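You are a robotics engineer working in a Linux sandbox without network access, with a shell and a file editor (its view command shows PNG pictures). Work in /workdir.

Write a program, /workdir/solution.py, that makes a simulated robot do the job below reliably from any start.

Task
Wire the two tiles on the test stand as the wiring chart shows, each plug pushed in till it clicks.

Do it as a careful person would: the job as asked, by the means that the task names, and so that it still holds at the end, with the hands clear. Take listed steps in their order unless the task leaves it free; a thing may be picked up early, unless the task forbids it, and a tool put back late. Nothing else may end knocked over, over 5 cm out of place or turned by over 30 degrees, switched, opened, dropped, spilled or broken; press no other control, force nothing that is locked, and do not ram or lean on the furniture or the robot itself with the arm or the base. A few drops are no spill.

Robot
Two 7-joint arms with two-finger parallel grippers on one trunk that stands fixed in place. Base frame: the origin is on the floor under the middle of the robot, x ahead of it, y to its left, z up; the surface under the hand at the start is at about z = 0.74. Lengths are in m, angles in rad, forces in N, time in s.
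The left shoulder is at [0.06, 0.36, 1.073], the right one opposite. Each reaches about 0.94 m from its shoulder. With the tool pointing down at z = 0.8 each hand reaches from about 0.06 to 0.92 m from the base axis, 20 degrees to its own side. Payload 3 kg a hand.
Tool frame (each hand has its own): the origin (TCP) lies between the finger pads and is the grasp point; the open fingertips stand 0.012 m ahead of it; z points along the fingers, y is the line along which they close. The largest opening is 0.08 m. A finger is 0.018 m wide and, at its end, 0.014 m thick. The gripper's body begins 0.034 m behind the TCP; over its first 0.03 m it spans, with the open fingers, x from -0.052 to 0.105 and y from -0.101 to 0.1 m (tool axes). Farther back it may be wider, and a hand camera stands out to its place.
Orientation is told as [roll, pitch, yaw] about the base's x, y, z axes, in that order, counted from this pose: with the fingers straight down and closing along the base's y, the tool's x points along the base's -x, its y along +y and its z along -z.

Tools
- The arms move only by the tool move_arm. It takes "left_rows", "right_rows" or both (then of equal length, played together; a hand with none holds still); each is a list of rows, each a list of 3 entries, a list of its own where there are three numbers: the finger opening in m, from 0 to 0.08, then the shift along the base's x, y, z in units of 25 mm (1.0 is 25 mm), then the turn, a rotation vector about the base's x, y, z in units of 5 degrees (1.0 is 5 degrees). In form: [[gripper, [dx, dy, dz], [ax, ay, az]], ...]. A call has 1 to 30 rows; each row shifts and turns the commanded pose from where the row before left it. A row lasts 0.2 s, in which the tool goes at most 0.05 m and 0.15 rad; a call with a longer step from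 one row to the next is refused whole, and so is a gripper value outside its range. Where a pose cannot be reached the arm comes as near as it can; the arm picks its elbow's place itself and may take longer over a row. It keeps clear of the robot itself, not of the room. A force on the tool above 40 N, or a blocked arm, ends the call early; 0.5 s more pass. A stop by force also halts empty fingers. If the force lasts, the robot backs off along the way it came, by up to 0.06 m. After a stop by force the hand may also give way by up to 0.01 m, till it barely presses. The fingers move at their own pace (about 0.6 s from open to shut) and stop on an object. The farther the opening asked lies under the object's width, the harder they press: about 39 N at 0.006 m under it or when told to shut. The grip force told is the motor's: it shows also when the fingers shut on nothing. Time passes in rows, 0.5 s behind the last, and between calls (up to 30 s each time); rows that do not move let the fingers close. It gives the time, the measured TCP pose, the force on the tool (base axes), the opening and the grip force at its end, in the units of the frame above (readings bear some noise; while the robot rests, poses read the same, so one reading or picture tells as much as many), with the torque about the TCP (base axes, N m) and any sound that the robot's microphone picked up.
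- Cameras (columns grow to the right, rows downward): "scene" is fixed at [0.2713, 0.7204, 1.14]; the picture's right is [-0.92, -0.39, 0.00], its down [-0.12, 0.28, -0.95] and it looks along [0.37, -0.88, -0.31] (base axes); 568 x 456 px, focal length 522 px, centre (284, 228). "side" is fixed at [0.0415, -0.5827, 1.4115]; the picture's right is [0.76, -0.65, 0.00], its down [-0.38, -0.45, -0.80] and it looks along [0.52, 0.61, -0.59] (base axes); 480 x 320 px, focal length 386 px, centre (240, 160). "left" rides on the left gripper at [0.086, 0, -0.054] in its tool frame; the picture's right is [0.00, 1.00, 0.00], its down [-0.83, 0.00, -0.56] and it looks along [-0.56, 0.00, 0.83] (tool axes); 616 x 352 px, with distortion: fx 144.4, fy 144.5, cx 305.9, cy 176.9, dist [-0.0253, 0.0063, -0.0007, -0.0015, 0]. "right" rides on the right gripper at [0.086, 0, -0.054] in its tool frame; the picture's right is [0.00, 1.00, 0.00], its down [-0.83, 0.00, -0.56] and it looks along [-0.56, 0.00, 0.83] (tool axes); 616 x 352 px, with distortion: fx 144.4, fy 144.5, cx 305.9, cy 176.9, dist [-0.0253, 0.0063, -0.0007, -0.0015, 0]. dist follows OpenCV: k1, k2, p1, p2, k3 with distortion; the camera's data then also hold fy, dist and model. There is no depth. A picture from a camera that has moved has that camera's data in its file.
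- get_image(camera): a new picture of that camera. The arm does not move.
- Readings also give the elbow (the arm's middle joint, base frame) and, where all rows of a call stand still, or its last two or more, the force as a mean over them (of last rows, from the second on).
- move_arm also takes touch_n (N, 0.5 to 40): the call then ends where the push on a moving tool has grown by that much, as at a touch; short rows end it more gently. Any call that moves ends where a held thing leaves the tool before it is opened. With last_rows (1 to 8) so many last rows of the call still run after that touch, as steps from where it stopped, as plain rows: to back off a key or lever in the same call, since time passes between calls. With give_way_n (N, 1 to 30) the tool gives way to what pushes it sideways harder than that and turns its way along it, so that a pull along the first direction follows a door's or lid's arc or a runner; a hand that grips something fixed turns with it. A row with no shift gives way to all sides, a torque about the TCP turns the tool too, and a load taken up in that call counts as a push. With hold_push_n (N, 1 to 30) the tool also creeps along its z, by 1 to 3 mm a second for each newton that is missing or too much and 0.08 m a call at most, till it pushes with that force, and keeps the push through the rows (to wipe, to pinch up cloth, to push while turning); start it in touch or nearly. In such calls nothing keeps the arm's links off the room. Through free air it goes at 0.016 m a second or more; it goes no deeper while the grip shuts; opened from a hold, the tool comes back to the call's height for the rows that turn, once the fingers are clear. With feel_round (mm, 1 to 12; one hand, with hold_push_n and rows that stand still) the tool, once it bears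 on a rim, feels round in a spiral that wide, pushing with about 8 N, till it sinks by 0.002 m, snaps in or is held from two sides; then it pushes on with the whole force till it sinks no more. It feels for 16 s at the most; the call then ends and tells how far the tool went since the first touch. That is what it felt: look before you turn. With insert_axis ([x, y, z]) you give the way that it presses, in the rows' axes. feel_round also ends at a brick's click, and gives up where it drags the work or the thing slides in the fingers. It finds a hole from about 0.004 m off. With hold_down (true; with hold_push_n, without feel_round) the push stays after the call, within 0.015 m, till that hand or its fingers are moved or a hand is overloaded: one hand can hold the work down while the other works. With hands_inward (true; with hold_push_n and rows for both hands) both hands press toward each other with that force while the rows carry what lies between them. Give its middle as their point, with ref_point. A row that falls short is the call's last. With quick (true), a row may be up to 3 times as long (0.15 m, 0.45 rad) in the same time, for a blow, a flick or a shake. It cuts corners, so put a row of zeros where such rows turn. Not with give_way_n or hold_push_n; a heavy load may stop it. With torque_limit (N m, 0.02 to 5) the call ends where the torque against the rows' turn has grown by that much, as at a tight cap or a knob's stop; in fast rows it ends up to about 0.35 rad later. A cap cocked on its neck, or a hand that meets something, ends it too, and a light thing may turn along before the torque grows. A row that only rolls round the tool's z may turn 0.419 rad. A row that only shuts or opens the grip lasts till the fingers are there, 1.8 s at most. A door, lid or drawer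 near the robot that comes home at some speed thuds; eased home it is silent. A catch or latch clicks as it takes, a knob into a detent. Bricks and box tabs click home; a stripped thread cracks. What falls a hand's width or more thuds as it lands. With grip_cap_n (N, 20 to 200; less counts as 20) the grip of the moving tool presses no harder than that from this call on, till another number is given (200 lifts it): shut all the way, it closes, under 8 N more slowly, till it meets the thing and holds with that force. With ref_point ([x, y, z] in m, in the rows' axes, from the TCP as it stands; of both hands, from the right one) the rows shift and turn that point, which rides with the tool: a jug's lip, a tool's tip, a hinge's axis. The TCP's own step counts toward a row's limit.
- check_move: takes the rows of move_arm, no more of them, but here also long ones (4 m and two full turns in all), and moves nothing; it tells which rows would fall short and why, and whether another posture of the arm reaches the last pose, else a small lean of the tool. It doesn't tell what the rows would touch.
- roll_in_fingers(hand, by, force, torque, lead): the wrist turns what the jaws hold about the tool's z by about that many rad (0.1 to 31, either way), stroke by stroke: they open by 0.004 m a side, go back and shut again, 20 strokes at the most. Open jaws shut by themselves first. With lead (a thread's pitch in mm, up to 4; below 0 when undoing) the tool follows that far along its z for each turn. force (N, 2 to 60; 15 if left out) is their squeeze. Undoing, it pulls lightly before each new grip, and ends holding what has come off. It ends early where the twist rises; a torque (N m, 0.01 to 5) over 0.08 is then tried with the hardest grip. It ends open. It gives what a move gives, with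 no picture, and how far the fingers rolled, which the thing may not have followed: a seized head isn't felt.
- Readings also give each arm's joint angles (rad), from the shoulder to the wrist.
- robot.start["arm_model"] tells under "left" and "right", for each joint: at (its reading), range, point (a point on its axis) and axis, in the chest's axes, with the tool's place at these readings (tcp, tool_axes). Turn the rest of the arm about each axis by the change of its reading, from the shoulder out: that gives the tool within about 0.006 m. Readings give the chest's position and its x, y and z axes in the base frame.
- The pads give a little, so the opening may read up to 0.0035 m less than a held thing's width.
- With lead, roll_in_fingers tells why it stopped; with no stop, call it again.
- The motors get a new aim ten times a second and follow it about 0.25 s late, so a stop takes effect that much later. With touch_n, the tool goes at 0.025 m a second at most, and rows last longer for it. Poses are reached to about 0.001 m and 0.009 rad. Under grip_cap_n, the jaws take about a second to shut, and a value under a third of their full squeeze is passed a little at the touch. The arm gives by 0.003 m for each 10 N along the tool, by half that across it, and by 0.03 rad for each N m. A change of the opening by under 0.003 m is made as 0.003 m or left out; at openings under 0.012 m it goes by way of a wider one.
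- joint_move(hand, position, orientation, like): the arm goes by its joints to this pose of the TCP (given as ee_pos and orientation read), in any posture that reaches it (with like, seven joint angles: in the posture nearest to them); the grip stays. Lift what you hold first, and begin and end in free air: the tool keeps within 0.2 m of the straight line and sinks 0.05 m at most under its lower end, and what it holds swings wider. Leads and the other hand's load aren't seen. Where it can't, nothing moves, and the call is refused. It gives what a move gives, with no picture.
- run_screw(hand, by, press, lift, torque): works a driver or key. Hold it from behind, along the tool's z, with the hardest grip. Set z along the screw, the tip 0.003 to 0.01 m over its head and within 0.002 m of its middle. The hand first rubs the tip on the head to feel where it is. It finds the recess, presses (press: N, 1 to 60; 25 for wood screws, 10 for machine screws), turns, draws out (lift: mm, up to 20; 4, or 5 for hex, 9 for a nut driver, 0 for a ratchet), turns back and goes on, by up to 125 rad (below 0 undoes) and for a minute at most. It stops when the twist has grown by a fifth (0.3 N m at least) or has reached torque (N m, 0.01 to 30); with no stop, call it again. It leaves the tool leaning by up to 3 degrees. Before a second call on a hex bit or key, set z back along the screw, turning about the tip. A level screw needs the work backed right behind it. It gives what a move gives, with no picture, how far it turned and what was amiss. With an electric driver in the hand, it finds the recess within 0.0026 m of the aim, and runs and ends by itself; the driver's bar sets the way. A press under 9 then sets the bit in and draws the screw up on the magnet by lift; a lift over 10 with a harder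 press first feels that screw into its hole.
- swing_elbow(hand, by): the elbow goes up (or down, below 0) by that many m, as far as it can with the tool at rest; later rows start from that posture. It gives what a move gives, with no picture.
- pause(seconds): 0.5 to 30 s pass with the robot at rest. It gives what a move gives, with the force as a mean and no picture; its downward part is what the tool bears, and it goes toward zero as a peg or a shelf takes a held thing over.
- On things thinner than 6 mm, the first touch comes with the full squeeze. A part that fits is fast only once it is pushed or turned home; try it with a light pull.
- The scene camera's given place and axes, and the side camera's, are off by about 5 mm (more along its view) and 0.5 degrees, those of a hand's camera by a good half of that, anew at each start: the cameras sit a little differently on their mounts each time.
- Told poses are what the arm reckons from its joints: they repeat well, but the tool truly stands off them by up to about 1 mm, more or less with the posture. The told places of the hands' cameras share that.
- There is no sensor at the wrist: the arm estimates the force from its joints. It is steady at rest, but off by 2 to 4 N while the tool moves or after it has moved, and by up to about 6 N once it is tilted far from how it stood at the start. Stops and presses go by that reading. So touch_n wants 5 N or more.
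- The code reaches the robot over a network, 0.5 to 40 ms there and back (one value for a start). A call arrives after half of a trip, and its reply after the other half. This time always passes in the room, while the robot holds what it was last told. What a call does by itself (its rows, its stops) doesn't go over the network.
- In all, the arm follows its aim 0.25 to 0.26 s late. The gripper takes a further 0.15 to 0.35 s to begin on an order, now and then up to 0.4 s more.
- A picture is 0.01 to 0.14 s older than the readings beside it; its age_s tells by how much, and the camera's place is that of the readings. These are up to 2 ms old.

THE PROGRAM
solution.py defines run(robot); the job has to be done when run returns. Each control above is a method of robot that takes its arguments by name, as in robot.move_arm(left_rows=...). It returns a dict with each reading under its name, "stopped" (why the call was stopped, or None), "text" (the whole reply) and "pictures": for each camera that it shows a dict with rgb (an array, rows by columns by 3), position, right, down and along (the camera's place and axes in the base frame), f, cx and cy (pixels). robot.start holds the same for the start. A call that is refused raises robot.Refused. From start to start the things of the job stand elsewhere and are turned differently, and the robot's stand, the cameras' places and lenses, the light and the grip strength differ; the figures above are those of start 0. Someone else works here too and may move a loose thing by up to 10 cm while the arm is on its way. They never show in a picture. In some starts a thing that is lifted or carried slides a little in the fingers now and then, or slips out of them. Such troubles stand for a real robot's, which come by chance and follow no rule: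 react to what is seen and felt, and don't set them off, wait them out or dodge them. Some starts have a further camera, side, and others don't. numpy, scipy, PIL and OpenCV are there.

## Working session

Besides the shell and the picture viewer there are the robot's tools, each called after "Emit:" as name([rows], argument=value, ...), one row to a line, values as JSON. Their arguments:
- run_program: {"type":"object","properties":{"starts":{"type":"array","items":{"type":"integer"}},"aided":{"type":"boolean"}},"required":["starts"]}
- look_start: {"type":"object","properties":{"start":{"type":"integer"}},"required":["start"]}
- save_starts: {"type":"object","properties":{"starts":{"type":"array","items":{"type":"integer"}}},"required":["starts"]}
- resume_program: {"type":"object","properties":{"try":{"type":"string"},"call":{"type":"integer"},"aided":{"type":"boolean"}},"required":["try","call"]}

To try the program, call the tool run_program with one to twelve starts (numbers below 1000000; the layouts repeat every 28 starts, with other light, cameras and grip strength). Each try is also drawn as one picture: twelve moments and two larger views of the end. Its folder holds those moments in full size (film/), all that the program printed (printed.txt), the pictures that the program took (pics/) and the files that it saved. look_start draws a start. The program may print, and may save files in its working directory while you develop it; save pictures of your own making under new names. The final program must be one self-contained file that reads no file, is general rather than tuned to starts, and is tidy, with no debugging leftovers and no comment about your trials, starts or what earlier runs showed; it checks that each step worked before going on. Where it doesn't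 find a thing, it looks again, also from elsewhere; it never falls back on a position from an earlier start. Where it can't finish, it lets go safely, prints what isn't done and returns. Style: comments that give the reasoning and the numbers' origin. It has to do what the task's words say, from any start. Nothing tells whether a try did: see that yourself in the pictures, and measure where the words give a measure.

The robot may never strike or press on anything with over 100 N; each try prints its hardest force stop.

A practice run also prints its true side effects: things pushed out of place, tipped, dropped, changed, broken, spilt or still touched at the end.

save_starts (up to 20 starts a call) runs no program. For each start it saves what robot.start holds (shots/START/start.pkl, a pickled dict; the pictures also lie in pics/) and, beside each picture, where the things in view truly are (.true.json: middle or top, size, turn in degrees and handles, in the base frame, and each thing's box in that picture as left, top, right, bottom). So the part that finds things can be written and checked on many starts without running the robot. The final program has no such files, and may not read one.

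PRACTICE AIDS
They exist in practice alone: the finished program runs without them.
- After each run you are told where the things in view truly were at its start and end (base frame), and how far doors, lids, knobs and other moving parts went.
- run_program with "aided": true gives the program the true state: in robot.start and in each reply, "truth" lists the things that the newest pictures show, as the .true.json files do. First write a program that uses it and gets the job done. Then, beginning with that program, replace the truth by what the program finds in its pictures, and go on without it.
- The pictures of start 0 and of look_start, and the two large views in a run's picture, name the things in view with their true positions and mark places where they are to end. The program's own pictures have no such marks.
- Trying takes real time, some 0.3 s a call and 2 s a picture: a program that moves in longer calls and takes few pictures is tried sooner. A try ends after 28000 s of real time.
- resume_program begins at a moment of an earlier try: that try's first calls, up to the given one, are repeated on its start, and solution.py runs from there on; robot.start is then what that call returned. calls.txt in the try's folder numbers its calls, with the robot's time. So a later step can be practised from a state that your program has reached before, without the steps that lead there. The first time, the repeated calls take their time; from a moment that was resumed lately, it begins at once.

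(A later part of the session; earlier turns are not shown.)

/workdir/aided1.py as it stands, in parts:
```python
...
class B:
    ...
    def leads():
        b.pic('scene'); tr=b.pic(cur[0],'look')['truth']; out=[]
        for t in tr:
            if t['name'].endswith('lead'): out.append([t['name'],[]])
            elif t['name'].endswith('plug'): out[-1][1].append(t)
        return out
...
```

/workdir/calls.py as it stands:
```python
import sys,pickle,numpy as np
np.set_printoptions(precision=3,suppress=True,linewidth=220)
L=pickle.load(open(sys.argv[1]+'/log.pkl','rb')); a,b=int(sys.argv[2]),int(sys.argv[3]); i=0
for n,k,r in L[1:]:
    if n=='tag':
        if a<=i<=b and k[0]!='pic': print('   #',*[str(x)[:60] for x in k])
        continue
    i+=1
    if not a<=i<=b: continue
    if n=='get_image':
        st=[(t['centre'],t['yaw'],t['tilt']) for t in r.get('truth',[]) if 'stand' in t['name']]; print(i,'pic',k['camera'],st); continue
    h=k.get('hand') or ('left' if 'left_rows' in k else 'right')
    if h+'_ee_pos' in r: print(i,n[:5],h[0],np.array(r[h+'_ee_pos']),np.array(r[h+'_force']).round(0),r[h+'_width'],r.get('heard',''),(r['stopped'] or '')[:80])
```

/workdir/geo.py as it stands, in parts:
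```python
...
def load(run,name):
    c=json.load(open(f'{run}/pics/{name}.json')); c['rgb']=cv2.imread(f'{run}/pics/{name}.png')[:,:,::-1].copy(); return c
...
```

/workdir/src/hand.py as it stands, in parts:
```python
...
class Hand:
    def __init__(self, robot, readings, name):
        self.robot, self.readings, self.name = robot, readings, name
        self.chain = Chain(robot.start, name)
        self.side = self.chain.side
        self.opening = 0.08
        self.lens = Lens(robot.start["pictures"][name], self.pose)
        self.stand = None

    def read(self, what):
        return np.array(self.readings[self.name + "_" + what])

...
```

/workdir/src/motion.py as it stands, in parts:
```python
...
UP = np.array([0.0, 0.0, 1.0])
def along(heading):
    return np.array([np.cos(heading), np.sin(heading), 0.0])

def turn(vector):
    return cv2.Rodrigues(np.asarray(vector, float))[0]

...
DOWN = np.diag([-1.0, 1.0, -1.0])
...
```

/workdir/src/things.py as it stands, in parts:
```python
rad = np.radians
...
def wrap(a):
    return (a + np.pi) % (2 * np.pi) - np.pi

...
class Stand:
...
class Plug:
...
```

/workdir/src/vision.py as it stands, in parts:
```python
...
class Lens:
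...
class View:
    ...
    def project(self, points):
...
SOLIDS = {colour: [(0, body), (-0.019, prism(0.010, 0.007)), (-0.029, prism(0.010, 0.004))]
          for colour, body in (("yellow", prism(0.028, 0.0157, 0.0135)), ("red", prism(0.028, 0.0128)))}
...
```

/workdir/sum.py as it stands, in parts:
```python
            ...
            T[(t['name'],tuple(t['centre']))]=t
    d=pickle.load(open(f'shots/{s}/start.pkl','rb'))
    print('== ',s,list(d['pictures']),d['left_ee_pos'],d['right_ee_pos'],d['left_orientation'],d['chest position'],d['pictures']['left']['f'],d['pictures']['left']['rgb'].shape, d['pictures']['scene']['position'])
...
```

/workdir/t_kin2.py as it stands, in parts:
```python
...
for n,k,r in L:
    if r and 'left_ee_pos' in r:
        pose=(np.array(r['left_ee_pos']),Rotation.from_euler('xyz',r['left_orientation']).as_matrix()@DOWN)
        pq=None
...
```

Emit:
run_program(starts=[0,2], aided=true)

```text
start 0: the program ran to its end; ended at 502 s after 395 calls; force stops 1, the hardest at 40 N; side effects: none; picture: runs/014_start0/film.png
truly, at the start (base frame, m): power lead middle [0.429, 0.149, 0.743]; power plug middle [0.491, 0.235, 0.747], turned -63.0 degrees; power plug middle [0.535, 0.149, 0.747], turned -63.0 degrees; data lead middle [0.515, 0.081, 0.743]; data plug middle [0.609, 0.141, 0.747], turned -88.0 degrees; data plug middle [0.612, 0.045, 0.747], turned -88.0 degrees; data lead middle [0.504, -0.097, 0.743]; data plug middle [0.604, -0.056, 0.747], turned -94.0 degrees; data plug middle [0.597, -0.152, 0.747], turned -94.0 degrees; power lead middle [0.516, -0.362, 0.743]; power plug middle [0.585, -0.282, 0.747], turned -68.0 degrees; power plug middle [0.621, -0.371, 0.747], turned -68.0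 degrees; tile test stand middle [0.731, -0.058, 0.801], turned -97.0 degrees; thumb nut middle [0.52, 0.418, 0.747], turned -90.0 degrees; thumb nut middle [0.59, 0.418, 0.747], turned -90.0 degrees
truly, at the end (base frame, m): power lead middle [0.61, 0.053, 0.788]; power plug middle [0.68, -0.006, 0.802], turned -99.0 degrees; power plug middle [0.694, 0.107, 0.802], turned -95.0 degrees; data lead middle [0.612, 0.067, 0.785]; data plug middle [0.704, 0.169, 0.802], turned -95.0 degrees; data plug middle [0.676, -0.05, 0.802], turned -99.0 degrees; data lead middle [0.592, -0.039, 0.784]; data plug middle [0.688, 0.046, 0.802], turned -96.0 degrees; data plug middle [0.663, -0.147, 0.802], turned -99.0 degrees; power lead middle [0.588, -0.129, 0.784]; power plug middle [0.654, -0.209, 0.802], turned -98.0 degrees; power plug middle [0.669, -0.094, 0.803], turned -98.0 degrees; thumb nut middle [0.52, 0.418, 0.747], turned -90.0 degrees; thumb nut middle [0.59, 0.418, 0.747], turned -90.0 degrees; controller card middle [0.518, 0.48, 0.747], turned -90.0 degrees; buzzer middle [0.59, 0.48, 0.753], turned -90.0 degrees
All four leads clicked home.

start 2: the program ran to its end; ended at 1407 s after 824 calls; force stops 1, the hardest at 40 N; side effects: none; picture: runs/014_start2/film.png
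truly, at the start (base frame, m): power lead middle [0.432, 0.231, 0.743]; power plug middle [0.49, 0.32, 0.747], turned -60.0 degrees; power plug middle [0.538, 0.237, 0.747], turned -60.0 degrees; data lead middle [0.474, 0.104, 0.743]; data plug middle [0.571, 0.15, 0.747], turned -91.0 degrees; data plug middle [0.57, 0.054, 0.747], turned -91.0 degrees; data lead middle [0.4, 0.02, 0.744]; data plug middle [0.496, 0.07, 0.747], turned -89.0 degrees; data plug middle [0.497, -0.026, 0.747], turned -89.0 degrees; power lead middle [0.592, -0.31, 0.743]; power plug middle [0.68, -0.252, 0.747], turned -83.0 degrees; power plug middle [0.691, -0.347, 0.747], turned -83.0 degrees; tile test stand middle [0.68, 0.042, 0.801], turned -85.0 degrees; wiring chart middle [0.87, 0.039, 0.898], turned -91.0 degrees
truly, at the end (base frame, m): power lead middle [0.536, 0.115, 0.792]; power plug middle [0.608, 0.196, 0.803], turned 90.0 degrees; power plug middle [0.618, 0.081, 0.802], turned 94.0 degrees; data lead middle [0.54, 0.143, 0.776]; data plug middle [0.605, 0.258, 0.802], turned -84.0 degrees; data plug middle [0.624, 0.038, 0.802], turned -87.0 degrees; data lead middle [0.541, 0.029, 0.787]; data plug middle [0.616, 0.134, 0.802], turned -84.0 degrees; data plug middle [0.634, -0.06, 0.802], turned -86.0 degrees; power lead middle [0.554, -0.071, 0.784]; power plug middle [0.638, -0.122, 0.802], turned -87.0 degrees; power plug middle [0.627, -0.008, 0.802], turned -82.0 degrees; thumb nut middle [0.47, 0.468, 0.747], turned -90.0 degrees; thumb nut middle [0.54, 0.468, 0.747], turned -90.0 degrees; controller card middle [0.468, 0.53, 0.747], turned -90.0 degrees; buzzer middle [0.54, 0.53, 0.753], turned -90.0 degrees
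tile A 5V - driver 5V A: the plug sits askew in the fingers
tile A 5V - driver 5V A: the plug sits askew in the fingers
tile A 5V - driver 5V A: the plug sits askew in the fingers
tile A 5V - driver 5V A: the plug sits askew in the fingers
tile A 5V - driver 5V A: the plug sits askew in the fingers
tile A 5V - driver 5V A: the plug sits askew in the fingers
tile A 5V - driver 5V A: the plug sits askew in the fingers
tile A 5V - driver 5V A: the plug sits askew in the fingers
tile A 5V - driver 5V A: the plug sits askew in the fingers
tile A 5V - driver 5V A: the plug sits askew in the fingers
tile A 5V - driver 5V A: the plug sits askew in the fingers
tile A 5V - driver 5V A: the plug sits askew in the fingers
tile A 5V - driver 5V A: the plug sits askew in the fingers
tile A 5V - driver 5V A: the plug sits askew in the fingers
tile A 5V - driver 5V A: the plug sits askew in the fingers
tile A 5V - driver 5V A: the plug sits askew in the fingers
tile A 5V - driver 5V A: the plug sits askew in the fingers
tile A 5V - driver 5V A: the plug sits askew in the fingers
All four leads clicked home.
```

```bash
cd /workdir && cat > tags.py <<'EOF'
import sys,pickle,numpy as np
np.set_printoptions(precision=1,suppress=True,linewidth=220)
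keep=set(sys.argv[1].split(','))
for run in sys.argv[2:]:
    print('=====',run)
    try: L=pickle.load(open(run+'/log.pkl','rb'))
    except Exception as e: print(e); continue
    i=0
    for n,k,r in L[1:]:
        if n!='tag':
            i+=1
            if 'stop' in keep and r.get('stopped') and 'changed by' not in r['stopped']: print(i,'STOP',n,[x for x in k if 'rows' in x],r['stopped'][:110])
        elif k[0] in keep or ('bad' in keep and (k[0] in('SETBACK','tug','hold','refused','shift','drag','cord') or k[0]=='push' and not k[1])):
            print(i,*[('%.4g'%x if isinstance(x,float) or (isinstance(x,np.ndarray) and x.ndim==0) else x) for x in k])
EOF
python3 tags.py stop,bad,lead,restand,held,push runs/014_start0;  python3 tags.py stop,shift,drag,cord,tug,hold,refused,held runs/014_start2 | cut -c1-150
```

```text
===== runs/014_start0
49 lead tile A IN ['y(-181 107 h11)', 'y(-86 91 h10)'] 21 39 2
61 restand 7 [-0.2  0.3 -0.2] 0.02254
61 held yellow [ 4.6  0.  -8.5] [-0.7  1.  -2.4] -2.338 0.87
81 push True None  0:2 4:5 6:4 6:8 7:12 8:15 11:13 tcp d 19.4
90 lead tile A IN ['y(-92 84 h-32)', 'y(-222 16 h0)'] 10 50 2
103 restand 7 [ 0.4 -0.5 -0.3] 0.08548
103 held yellow [ 3.7  0.  -8.3] [ 0.9  0.6 -1. ] -0.4467 0.9
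125 push True None  0:5 4:7 6:6 6:11 6:17 7:20 8:20 11:23 13:22 tcp d 18.0
134 lead tile A OUT ['y(112 78 h2)', 'y(16 84 h3)'] 14 46 2
146 restand 7 [-0.2  0.2  0.2] -0.01453
146 held yellow [ 3.4  0.  -8.5] [-0.1  0.6 -2. ] -2.899 0.9
162 push False None  -0:1 0:14 0:20 tcp d 29.6
167 restand 6 [-0.4  0.6 -0. ] 0.001744
167 held yellow [ 3.4  0.  -8.5] [-0.2  0.6 -1.8] -1.184 0.9
179 push True None  0:-0 4:5 5:8 7:7 7:10 8:15 9:20 12:15 tcp d 17.4
188 lead tile A OUT ['y(17 81 h18)', 'y(98 16 h0)'] 13 47 2
201 restand 6 [ 0.6 -0.3  0. ] -0.03198
201 held yellow [ 3.8  0.  -8.3] [-0.3  1.1 -1.5] -1.918 0.9
221 push True None  -0:1 4:3 6:6 6:10 7:15 8:17 10:14 12:16 tcp d 17.8
230 lead tile A 5V ['r(-179 179 h35)', 'r(-259 233 h35)'] 17 43 0
242 restand 1 [-0.1 -0.1 -0. ] -0.0042
242 held red [ 4.2 -0.  -7.8] [-0.3  0.7 -0.2] 3.35 0.92
248 STOP move_arm ['right_rows'] stopped in row 1 (right hand): the force on the tool passed its limit at 40 N (the readings are from after the
260 push True None  0:1 4:7 5:11 5:14 9:10 tcp d 19.1
269 lead tile A 5V ['r(-262 225 h93)', 'r(-160 16 h0)'] 7 53 0
281 restand 4 [-0.5  0.4  0.2] 0.07977
281 held red [ 4.2  0.  -7.9] [-0.4  1.1 -0.3] 1.153 0.95
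299 push True None  -0:0 4:5 5:7 5:11 6:13 10:10 tcp d 17.5
308 lead driver 5V B ['r(326 24 h29)', 'r(242 72 h29)'] 8 52 0
320 restand 3 [ 0.7 -0.2 -0. ] -0.02906
320 held red [ 4.9  0.  -9.1] [-0.   0.3 -0.6] 5.096 0.87
340 push True None  0:2 4:8 5:10 6:14 7:16 7:19 11:15 tcp d 17.0
349 lead driver 5V B ['r(317 20 h-28)', 'r(160 16 h0)'] 8 52 0
361 restand 2 [-0.4 -0.3  0.3] 0.04805
361 held red [ 3.9  0.  -9.1] [-0.2  0.2 -1. ] 1.142 0.96
381 push True None  -1:1 4:4 6:6 7:9 8:10 10:11 12:12 tcp d 15.7
===== runs/014_start2
49 shift r(-206 82 h26) [-220.  120.]
77 held yellow [ 4.4  0.  -8.7] [-0.7  1.4 -1.4] 2.467 0.84
118 held yellow [ 4.4  0.  -9.2] [-0.7  1.2 -1.1] -1.104 0.85
147 drag left y(-105 81 h-2) [-110.7  142.2] [-100.  220.] -1
151 cord 0.0022 [-0.2 -0.   0.2] [-1.   0.5  1.6]
169 held yellow [ 3.6 -0.  -8.5] [-0.5  1.3 -1.2] -2.07 0.87
212 held yellow [ 4.6 -0.  -8.4] [ 0.8  0.  -1.5] -2.556 0.91
253 held red [ 4.2 -0.  -8.1] [-0.5  1.3 -3. ] 16.8 0.84
272 held red [ 4.2  0.  -8.2] [-0.3  1.2 -2.1] 14.1 0.85
291 held red [ 4.3 -0.  -7.8] [-0.4  1.2 -2. ] 14.13 0.86
310 held red [ 4.1  0.  -8.9] [ 0.1  1.  -1.9] 14.55 0.85
329 held red [ 3.8  0.  -8.2] [-0.3  1.1 -1.6] 13.53 0.85
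348 held red [ 3.5 -0.  -9. ] [-0.3  1.2 -1.6] 15.14 0.85
367 held red [ 4.  -0.  -9.3] [ 0.2  1.1 -1.3] 9.813 0.9
386 held red [ 4.  -0.  -8.7] [-0.   1.1 -1.3] 9.622 0.9
405 held red [ 3.8  0.  -8.9] [ 0.2  1.1 -2.4] 15.25 0.85
424 held red [ 3.9 -0.  -8.6] [-0.3  1.1 -1.6] 13.33 0.85
443 held red [ 3.7  0.  -8.9] [ 0.1  1.1 -2. ] 14.53 0.84
462 held red [ 3.7 -0.  -8.7] [ 0.   1.1 -1.7] 13.44 0.84
481 held red [ 3.8 -0.  -8.3] [-0.2  1.1 -2.3] 15.23 0.84
500 held red [ 4.2  0.  -9. ] [ 0.1  1.2 -2.9] 19.38 0.81
508 drag right r(295 -17 h1) [296.1  52. ] [190. 160.] 0
512 cord 0.0025 [ 0.4 -0.2 -0.2] [ 0.5 -0.4  1.3]
530 held red [ 3.5 -0.  -8.8] [ 0.7 -0.2 -1.6] 8.133 0.83
570 held red [ 3.8 -0.  -7.8] [ 0.3 -0.1 -0. ] 1.025 0.92
617 held red [ 3.3  0.  -9. ] [ 0.1  1.2 -1.9] 15.32 0.84
636 held red [ 4.   0.  -8.1] [-0.7  1.7 -3. ] 18.42 0.78
649 drag left r(-68 126 h-73) [-115.5  141.7] [-70. 210.] -60
653 cord 0.0019 [-0.6 -0.6  3.6] [-1.   0.2  3.7]
680 held red [ 3.4 -0.  -8.8] [1.  1.1 5.9] -2.105 0.65
699 held red [ 3.7 -0.  -8.6] [-0.3  1.  -0.7] 7.393 0.93
738 held red [  5.8   0.  -10.8] [1.6 1.  0.7] 3.418 0.79
759 held red [  5.8   0.  -10.8] [1.7 1.1 1.5] 6.041 0.89
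771 held red [  5.8   0.  -10.8] [1.8 1.1 1.7] 9.959 0.83
792 held red [ 4.1 -0.  -8.5] [-0.9  1.   1.1] -0.8797 1
798 STOP move_arm ['right_rows'] stopped in row 1 (right hand): the force on the tool passed its limit at 40 N (the readings are from after the
```

```bash
cd /workdir && cat > ev.py <<'EOF'
import time,glob,sys,pickle
for f in('motion','things','vision','hand','job'): exec(open(f'/workdir/src/{f}.py').read())
np.set_printoptions(precision=1,suppress=True,linewidth=200)
def pose(r,h): return np.array(r[h+'_ee_pos']),Rotation.from_euler('xyz',r[h+'_orientation']).as_matrix()@DOWN
def views(run,only=None):
    L=pickle.load(open(run+'/log.pkl','rb')); st=L[0][2]; last=st; out=[]; tag=None; call=0
    lens={h:Lens(st['pictures'][h],pose(st,h)) for h in('left','right')}; S={}; v=None
    for n,k,r in L[1:]:
        call+=n!='tag'
        if n=='tag':
            if k[0]=='pic': tag=k[1]; v=None
            elif k[0]=='cal': lens[k[1]].error=k[6]; S[k[1]]=Stand(k[4],k[5])
            elif v is not None: v.tags.append(k)
        elif n=='get_image' and (not only or tag in only):
            h=k['camera']; v=View(r['pictures'][h]['rgb'],lens[h],pose(last,h)); v.tag,v.hand,v.rgb,v.i,v.tags=tag,h,r['pictures'][h]['rgb'],call,[]; v.leads=[]; v.stand=None; v.width=last[h+'_width']; v.run=run
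            for t in r.get('truth',[]):
                if 'stand' in t['name']: sy=rad(t['yaw']+90); v.stand=Stand(np.array(t['centre'])-along(sy)*0.042+[0,0,0.001],sy)
                if t['name'].endswith('lead'): v.leads.append([])
                elif t['name'].endswith('plug') and v.leads:
                    y='data' in t['name']; p=Plug('yellow' if y else 'red',t['centre'],rad(t['yaw']+90),rad(t['tilt']-90))
                    if tag in('stage','front') and abs(p.heading)>2: p=Plug(p.colour,p.centre,p.heading+np.pi,-p.pitch)
                    p.centre=p.centre-p.axes[:,0]*0.001*y; v.leads[-1].append(p)
            v.plugs=sum(v.leads,[]); out.append(v)
        elif 'left_ee_pos' in r: last=r
    return out,S
def err(p,t):
    e=(p.centre-t.centre)@turn(UP*t.heading)*1e3
    return np.r_[e,np.degrees(wrap(p.heading-t.heading)),np.degrees(p.pitch-t.pitch)]
def crop(v,plugs,c,w=40,sc=4,extra=None,img=None,gain=1.4):
    u,r=v.project(c).round().astype(int); im=cv2.copyMakeBorder(v.rgb[:,:,::-1] if img is None else np.dstack([(img*255/gain).astype(np.uint8)]*3),w*2,w*2,w*2,w*2,0)[max(0,r+w):r+3*w,max(0,u+w):u+3*w]
    im=cv2.resize(np.clip(im*gain,0,255).astype(np.uint8),(2*w*sc,2*w*sc),interpolation=cv2.INTER_CUBIC)
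    for p,col in plugs:
        for at,edges in SOLIDS[p.colour][:2]:
            sg=np.array(np.meshgrid(*[[-1,1]]*len(edges))).reshape(len(edges),-1).T
            P=p.centre+p.axes[:,0]*at+sg@edges@p.axes.T
            q=((v.project(P)-[u-w,r-w]+0.5)*sc-0.5).round().astype(np.int32); cv2.polylines(im,[cv2.convexHull(q)],True,col,1)
    cv2.putText(im,f'{v.tag} {v.i} {extra or ""}',(2,10),0,0.4,(255,255,255),1)
    return im
def sheet(ims,cols,name='/workdir/v/m.png'):
    H=max(i.shape[0] for i in ims);W=max(i.shape[1] for i in ims);M=np.zeros((-(-len(ims)//cols)*H,cols*W,3),np.uint8)
    for k,i in enumerate(ims): M[k//cols*H:k//cols*H+i.shape[0],k%cols*W:k%cols*W+i.shape[1]]=i
    cv2.imwrite(name,M)
EOF
cat > ev6.py <<'EOF'
exec(open('/workdir/ev.py').read())
ims=[]
for r,idx in(('runs/014_start0',(61,146,242,320)),('runs/014_start2',(77,212,253,367,570,680,738,771))):
    V,S=views(r,('stage',))
    for v in V:
        if v.i not in idx: continue
        h=[k for k in v.tags if k[0]=='held'][0]; hd=S[v.hand].heading
        p=Plug(h[1],v.tool[0]+turn(UP*hd)@(h[2]+h[3])/1e3,hd,rad(h[4])); t=min(v.plugs,key=lambda p:np.linalg.norm(p.centre-v.tool[0]))
        ims+=[crop(v,[],p.centre,26,5,'true p%.0f'%np.degrees(t.pitch),gain=2),crop(v,[(p,(255,0,255))],p.centre,26,5,'fit p%.0f'%h[4],v.outlines[p.colour])]
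sheet(ims,6)
EOF
python3 ev6.py; python3 calls.py runs/014_start0 243 252;  python3 calls.py runs/014_start0 62 72
```

```text
243 move_ l [0.659 0.113 0.862] [ 1. -0.  1.] 0.0125  
244 joint r [ 0.669 -0.144  0.978] [-1. -0.  1.] 0.0  
245 move_ r [ 0.693 -0.114  0.884] [-1. -1.  0.] 0.0  
246 move_ r [ 0.693 -0.114  0.884] [-1. -1.  0.] 0.0  
247 move_ r [ 0.693 -0.114  0.879] [ 0. -1.  2.] 0.0  
248 move_ r [ 0.692 -0.114  0.877] [-1.  0.  1.] 0.0  stopped in row 1 (right hand): the force on the tool passed its limit at 40 N (t
249 move_ r [ 0.693 -0.115  0.877] [-3. -1. 10.] 0.0  
250 move_ r [ 0.693 -0.115  0.877] [-5. -1. 17.] 0.0  
251 move_ r [ 0.693 -0.115  0.877] [-6. -1. 21.] 0.0  
252 move_ l [0.676 0.11  0.81 ] [ 1. -1. -0.] 0.0125  
62 move_ l [0.668 0.175 0.861] [ 1.  0. -0.] 0.0151  
63 joint r [ 0.677 -0.084  0.978] [-1. -1.  0.] 0.0801  
64 move_ r [ 0.701 -0.052  0.883] [-1.  0.  1.] 0.0  
65 move_ r [ 0.701 -0.052  0.883] [-1.  0.  1.] 0.0  
66 move_ r [ 0.701 -0.052  0.879] [-1. -1.  1.] 0.0  
67 move_ r [ 0.701 -0.052  0.877] [-2. -1.  8.] 0.0  
68 move_ r [ 0.701 -0.052  0.877] [-5. -2. 16.] 0.0  
69 move_ r [ 0.701 -0.052  0.877] [-6. -2. 21.] 0.0  
70 move_ r [ 0.701 -0.052  0.877] [-7. -2. 22.] 0.0  
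71 move_ l [0.682 0.173 0.813] [ 2.  0. -1.] 0.0151  
72 move_ l [0.681 0.173 0.813] [ 2.  0. -1.] 0.0151  
```

View /workdir/v/m.png

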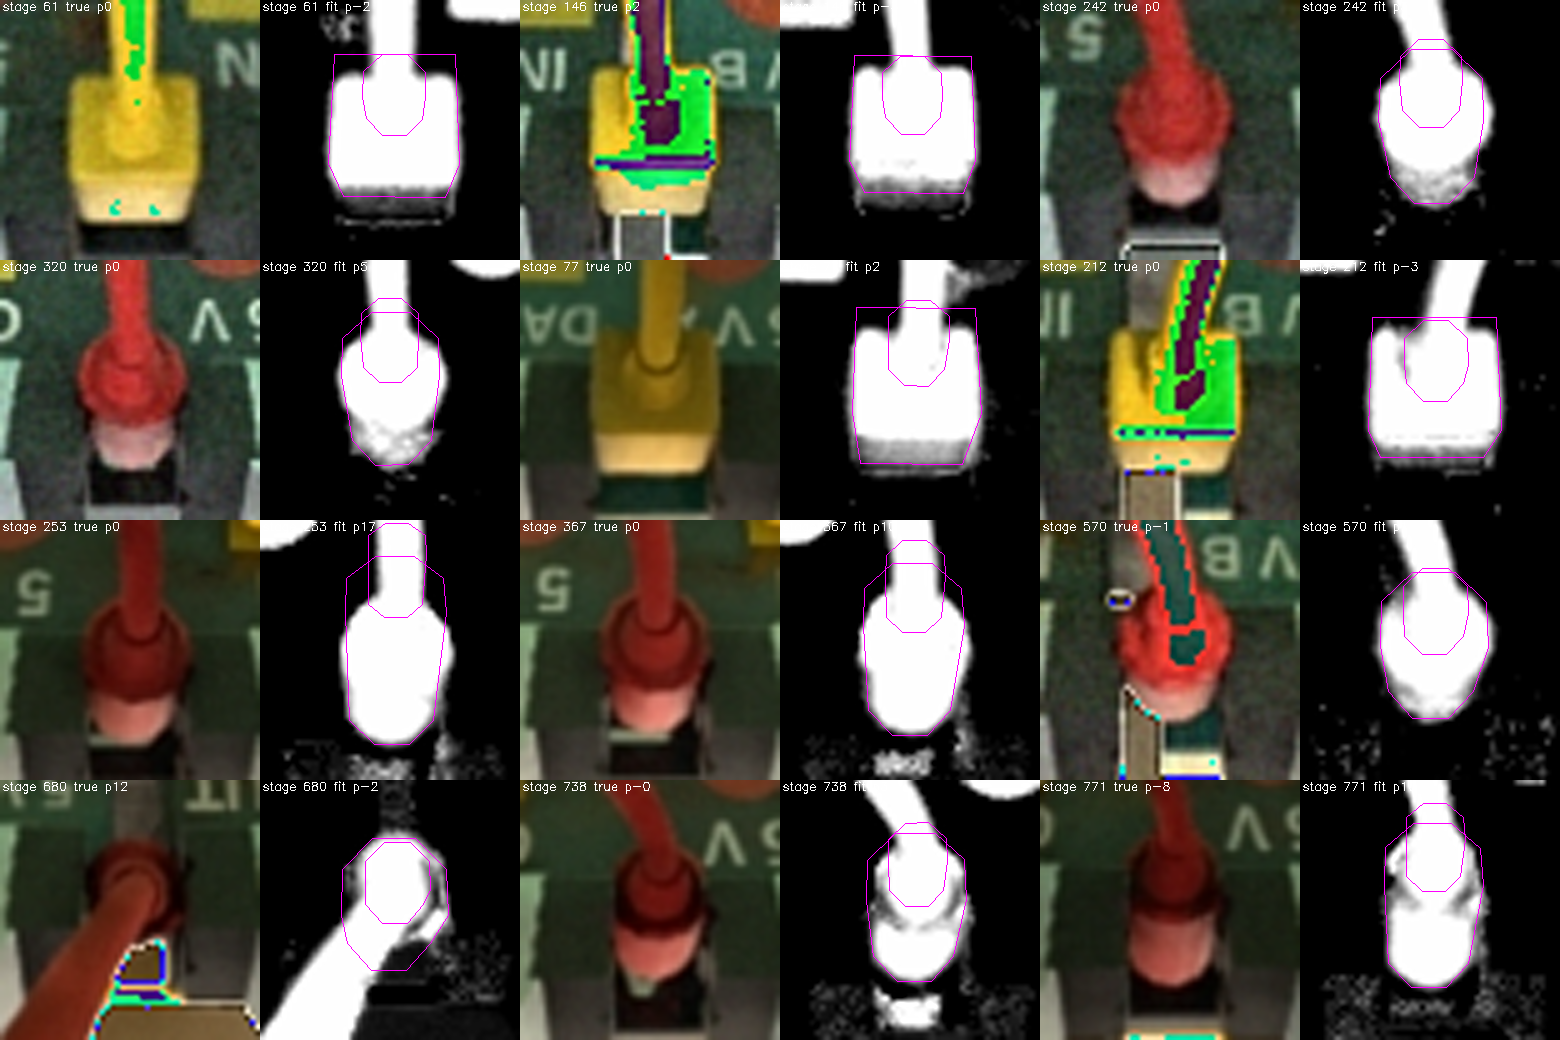

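```bash
cd /workdir && sed -i 's/np.clip(im\*gain,0,255)/np.clip(im*float(gain),0,255)/; s/rad(t\[.tilt.\]-90))/rad(90-t["tilt"]))/' ev.py && cat > t_wb.py <<'EOF'
exec(open('/workdir/ev.py').read())
ims=[];np.set_printoptions(precision=2)
def cast(rgb):
    L=np.log(rgb.reshape(-1,3).astype(np.float32)+4); c=np.zeros(3); D=L-L.mean(1,keepdims=True); ok=(rgb.reshape(-1,3).max(1)<250)&(L.mean(1)>np.median(L.mean(1)))
    for w in(0.2,0.12,0.08): c=np.median(D[ok&(np.abs(D-c).max(1)<w)],0)
    return c
out=[]
for s in range(28):
    st=pickle.load(open(f'shots/{s}/start.pkl','rb'))
    for h in('left','right'):
        rgb=st['pictures'][h]['rgb']; c=cast(rgb); out.append((c[0]-c[2],c[0]-c[1]))
        if h=='left' and s in(0,2,5,6,11,17): ims.append(rgb[:,:,::-1].copy()); ims.append(np.clip(rgb*np.exp(-c),0,255).astype(np.uint8)[:,:,::-1])
print(np.array(out).T)
for r in('runs/014_start0','runs/014_start2'):
    V,S=views(r); print([ (v.tag[:2],v.hand[0],round(float(np.subtract(*cast(v.rgb)[[0,2]])),2)) for v in V[:26]])
sheet([cv2.resize(i,None,fx=0.6,fy=0.6,interpolation=cv2.INTER_AREA) for i in ims],4)
EOF
python3 t_wb.py
```

```text
[[-0.04 -0.01  0.07  0.07  0.15  0.1   0.08  0.08 -0.02  0.    0.03  0.11  0.17  0.12  0.04 -0.02  0.09  0.09  0.09  0.16  0.    0.07  0.05  0.06  0.02  0.05 -0.02  0.02  0.08  0.01  0.05  0.06
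   0.06  0.07 -0.02  0.11  0.    0.06  0.06  0.04  0.07  0.04 -0.01  0.09  0.16  0.17  0.06  0.07 -0.    0.05  0.06  0.01 -0.    0.01  0.09  0.09]
 [-0.05 -0.02 -0.01  0.02  0.05  0.02  0.03  0.04 -0.03 -0.02 -0.02  0.02  0.06  0.04  0.01 -0.01  0.03  0.02  0.03  0.06  0.01  0.04  0.02  0.02  0.01  0.01 -0.01  0.02  0.01 -0.03 -0.   -0.
  -0.    0.   -0.05  0.02 -0.03  0.    0.02  0.    0.01 -0.   -0.04  0.04  0.07  0.06  0.02  0.02 -0.01  0.03  0.01 -0.02 -0.03 -0.02  0.04  0.03]]
[('su', 'l', -0.03), ('ca', 'l', -0.03), ('ca', 'l', -0.13), ('ca', 'l', -0.12), ('ca', 'l', -0.12), ('ca', 'l', -0.12), ('ca', 'l', -0.04), ('ca', 'r', -0.01), ('ca', 'r', -0.1), ('ca', 'r', -0.1), ('ca', 'r', -0.1), ('ca', 'r', -0.1), ('ca', 'r', -0.1), ('ov', 'l', -0.13), ('ab', 'l', -0.03), ('ne', 'l', -0.13), ('st', 'l', -0.13), ('fr', 'l', -0.12), ('ov', 'l', -0.13), ('ab', 'r', -0.01), ('ne', 'r', -0.09), ('st', 'r', -0.09), ('fr', 'r', -0.09), ('ov', 'r', -0.1), ('ab', 'r', -0.0), ('ne', 'r', -0.11)]
[('su', 'l', 0.07), ('ca', 'l', 0.07), ('ca', 'l', 0.07), ('ca', 'l', 0.08), ('ca', 'l', 0.08), ('ca', 'l', 0.08), ('ca', 'l', 0.07), ('ca', 'r', 0.1), ('ca', 'r', 0.01), ('ca', 'r', 0.1), ('ca', 'r', 0.01), ('ca', 'r', 0.01), ('ca', 'r', 0.01), ('ov', 'l', 0.07), ('ab', 'l', 0.07), ('ne', 'l', 0.07), ('ov', 'l', 0.07), ('ab', 'l', 0.08), ('ne', 'l', 0.08), ('st', 'l', 0.08), ('fr', 'l', 0.07), ('ov', 'l', 0.07), ('ab', 'l', 0.08), ('ne', 'l', 0.09), ('st', 'l', 0.07), ('fr', 'l', 0.08)]
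```

View /workdir/v/m.png

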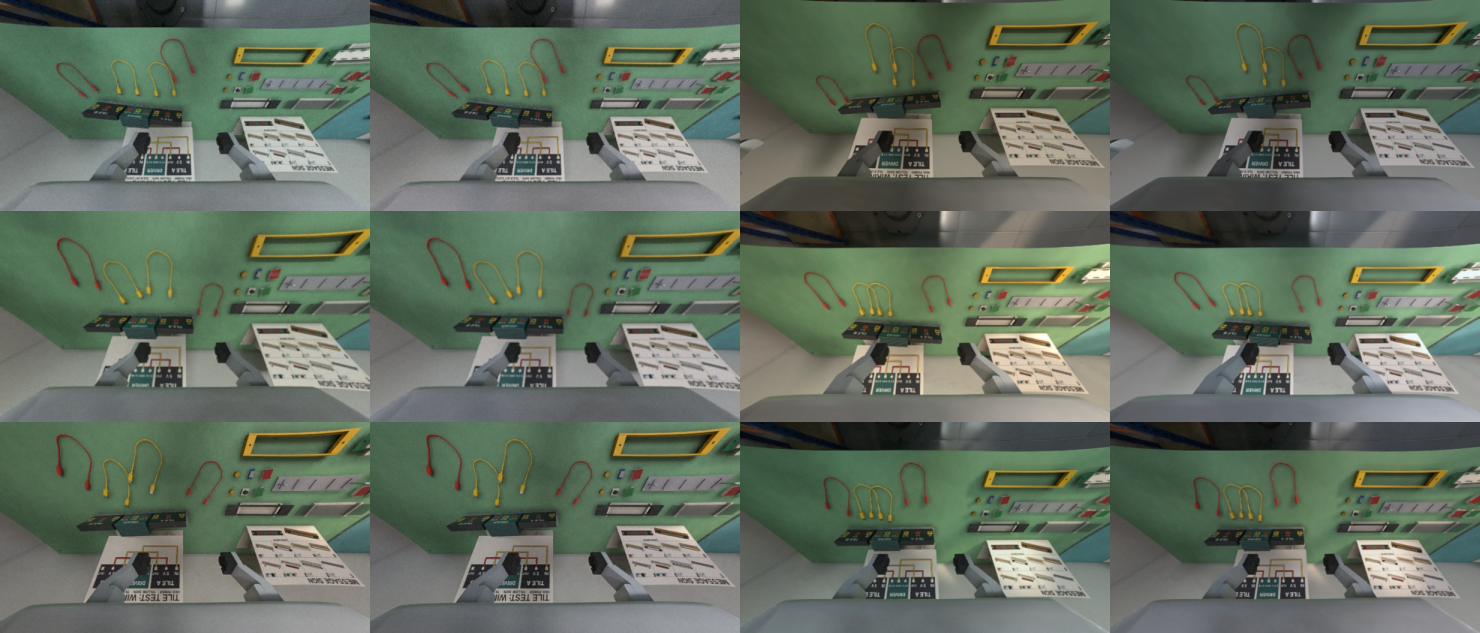

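```bash
cd /workdir && ls && wc -l src/* && cat src/motion.py src/things.py
```

```text
aided1.py
base.py
build.sh
cal1.py
calls.py
ev.py
ev2.py
ev3.py
ev4.py
ev5.py
ev6.py
ev7.py
ev8.py
geo.py
kin.py
lay.py
mont.py
old
ov.py
pics
runs
shots
solution.py
src
start0
sum.py
t_col.py
t_kin.py
t_kin2.py
t_wb.py
tags.py
v
   18 src/dev.py
   78 src/hand.py
  463 src/job.py
   91 src/motion.py
   42 src/things.py
  312 src/vision.py
 1004 total
import numpy as np, cv2, pickle
from scipy.spatial.transform import Rotation

UP = np.array([0.0, 0.0, 1.0])

def along(heading):
    return np.array([np.cos(heading), np.sin(heading), 0.0])

def turn(vector):
    return cv2.Rodrigues(np.asarray(vector, float))[0]

def turn_between(a, b):
    return Rotation.from_matrix(b @ a.T).as_rotvec()

DOWN = np.diag([-1.0, 1.0, -1.0])

def leaning(heading, tilt):
    return turn(UP * heading) @ turn([0, -tilt, 0]) @ DOWN

def between(a, b, step, angle):
    shift, spin = b[0] - a[0], turn_between(a[1], b[1])
    n = int(max(1, np.ceil(np.linalg.norm(shift) / step), np.ceil(np.linalg.norm(spin) / angle)))
    return [(a[0] + shift * k / n, turn(spin * k / n) @ a[1]) for k in range(1, n + 1)]

class Chain:
    def __init__(self, start, name):
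        model = start["arm_model"][name]
        self.side = 1 if name == "left" else -1
        self.origin = np.array(start["chest position"])
        self.at, self.range = np.array(model["at"]), np.array(model["range"])
        self.points, self.axes = np.array(model["point"]), np.array(model["axis"])
        self.axes /= np.linalg.norm(self.axes, axis=1)[:, None]
        self.tcp, self.tool = np.array(model["tcp"]), np.array(model["tool_axes"]).T
        self.shoulder = self.origin + self.points[0]

    def forward(self, q):
        R, t, points, axes = np.eye(3), self.origin, [], []
        for point, axis, angle in zip(self.points, self.axes, q - self.at):
            points.append(R @ point + t)
            axes.append(R @ axis)
            R = R @ turn(axis * angle)
            t = points[-1] - R @ point
        return R @ self.tcp + t, R @ self.tool, np.array(points), np.array(axes)

    def solve(self, q, pose, swing=None, rounds=4):
        for _ in range(rounds):
            p, R, points, axes = self.forward(q)
            miss = np.r_[pose[0] - p, 0.3 * cv2.Rodrigues(pose[1] @ R.T)[0].ravel()]
            J, error = np.vstack([np.cross(axes, p - points).T, 0.3 * axes.T]), miss
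            if swing is not None:
                out = np.cross(UP, points[4] - self.shoulder)
                out *= self.side / np.linalg.norm(out)
                row = np.cross(axes, points[3] - points) @ out * (np.arange(7) < 3)
                J = np.vstack([J, 0.1 * row])
                error = np.r_[miss, 0.1 * (swing - (points[3] - self.shoulder) @ out)]
            step = J.T @ np.linalg.solve(J @ J.T + 2e-5 * np.eye(len(J)), error)
            size = np.abs(step).max()
            q = np.clip(q + step * min(1.0, 0.3 / (size + 1e-9)), *self.range.T)
            if size < 2e-3:
                break
        return q, np.linalg.norm(miss), points

    def posture(self, pose, swing):
        reach = pose[0] - self.shoulder
        azimuth = np.arctan2(reach[1], reach[0])
        heading = np.arctan2(-pose[1][1, 0], -pose[1][0, 0])
        q = np.array([-self.side * azimuth, 0.5, 0, 1.9, 0, 0.6, self.side * (heading - azimuth)])
        return self.solve(q, pose, swing, 40)

    def room(self, q, miss, points):
        """Least reserve"""
        joints = min((q - self.range[:, 0]).min(), (self.range[:, 1] - q).min())
        bend = q[3] - 0.55
        lane = 0.40 - max(self.side * points[3, 1], self.side * points[3:5, 1].mean())
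        return min(joints - 0.1, bend, 4 * lane, 0.15) - 100 * max(0, miss - 0.003)

    def plan(self, poses):
        best = (-np.inf, None)
        path = [p for a, b in zip(poses, poses[1:]) for p in between(a, b, 0.04, 0.15)]
        for swing in (0, -0.05, 0.05, -0.1, 0.1, -0.16):
            first = state = self.posture(poses[0], swing)
            score = self.room(*state)
            for pose in path:
                if score <= best[0]:
                    break
                state = self.solve(state[0], pose)
                score = min(score, self.room(*state))
            score -= 0.5 * abs(swing)
            if score > best[0]:
                best = (score, first[0])
        return best

rad = np.radians
SOCKETS = {"tile A IN": -0.222, "tile A 5V": -0.160, "tile A OUT": -0.098, "driver 5V A": -0.044, "driver DATA": 0.0,
           "driver 5V B": 0.044, "tile B IN": 0.098, "tile B 5V": 0.160, "tile B OUT": 0.222}
CHART = [("yellow", ("tile A IN", "driver DATA")), ("yellow", ("tile A OUT", "tile B IN")),
         ("red", ("tile A 5V", "driver 5V A")), ("red", ("driver 5V B", "tile B 5V"))]
TABLE = 0.74
TILT = rad(23)
WIDTH = {"yellow": 0.0151, "red": 0.0125}
RIM = {"yellow": 0.0307, "red": 0.0268}

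def wrap(a):
    return (a + np.pi) % (2 * np.pi) - np.pi

def grid(*spans):
    axes = [np.linspace(a, b, int(np.ceil((b - a) / 0.012)) + 1) for a, b in spans]
    return np.stack(np.meshgrid(*axes), -1).reshape(-1, 3)

HULL = np.vstack([grid((-0.022, 0.022), (-0.101, 0.101), (-0.046, -0.034)), grid((-0.032, 0.032), (-0.101, 0.101), (-0.11, -0.058)),
                  grid((-0.052, -0.03), (-0.03, 0.03), (-0.08, -0.044)), grid((0.075, 0.11), (-0.02, 0.02), (-0.09, -0.05)),
                  grid((-0.009, 0.009), (-0.03, 0.03), (-0.034, 0.012))])

class Stand:
    def __init__(self, origin, heading):
        self.origin, self.heading = np.array(origin, float), heading
        self.inward, self.right = along(heading), along(heading - np.pi / 2)
        self.axes = np.array([self.right, -self.inward, UP])

    def point(self, u, d=0.0, h=0.0):
        return self.origin + np.array([u, d, h]) @ self.axes

    def local(self, p):
        return (p - self.origin) @ self.axes.T

class Plug:
    def __init__(self, colour, centre, heading, pitch=0.0, socket=None):
        self.colour, self.centre, self.heading, self.pitch = colour, np.array(centre, float), wrap(heading), pitch
        self.socket, self.likeness = socket, 0.0
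        self.axes = turn(UP * heading) @ turn([0, -pitch, 0])

    def near(self, other):
        return np.linalg.norm(self.centre - other.centre) < 0.013
```

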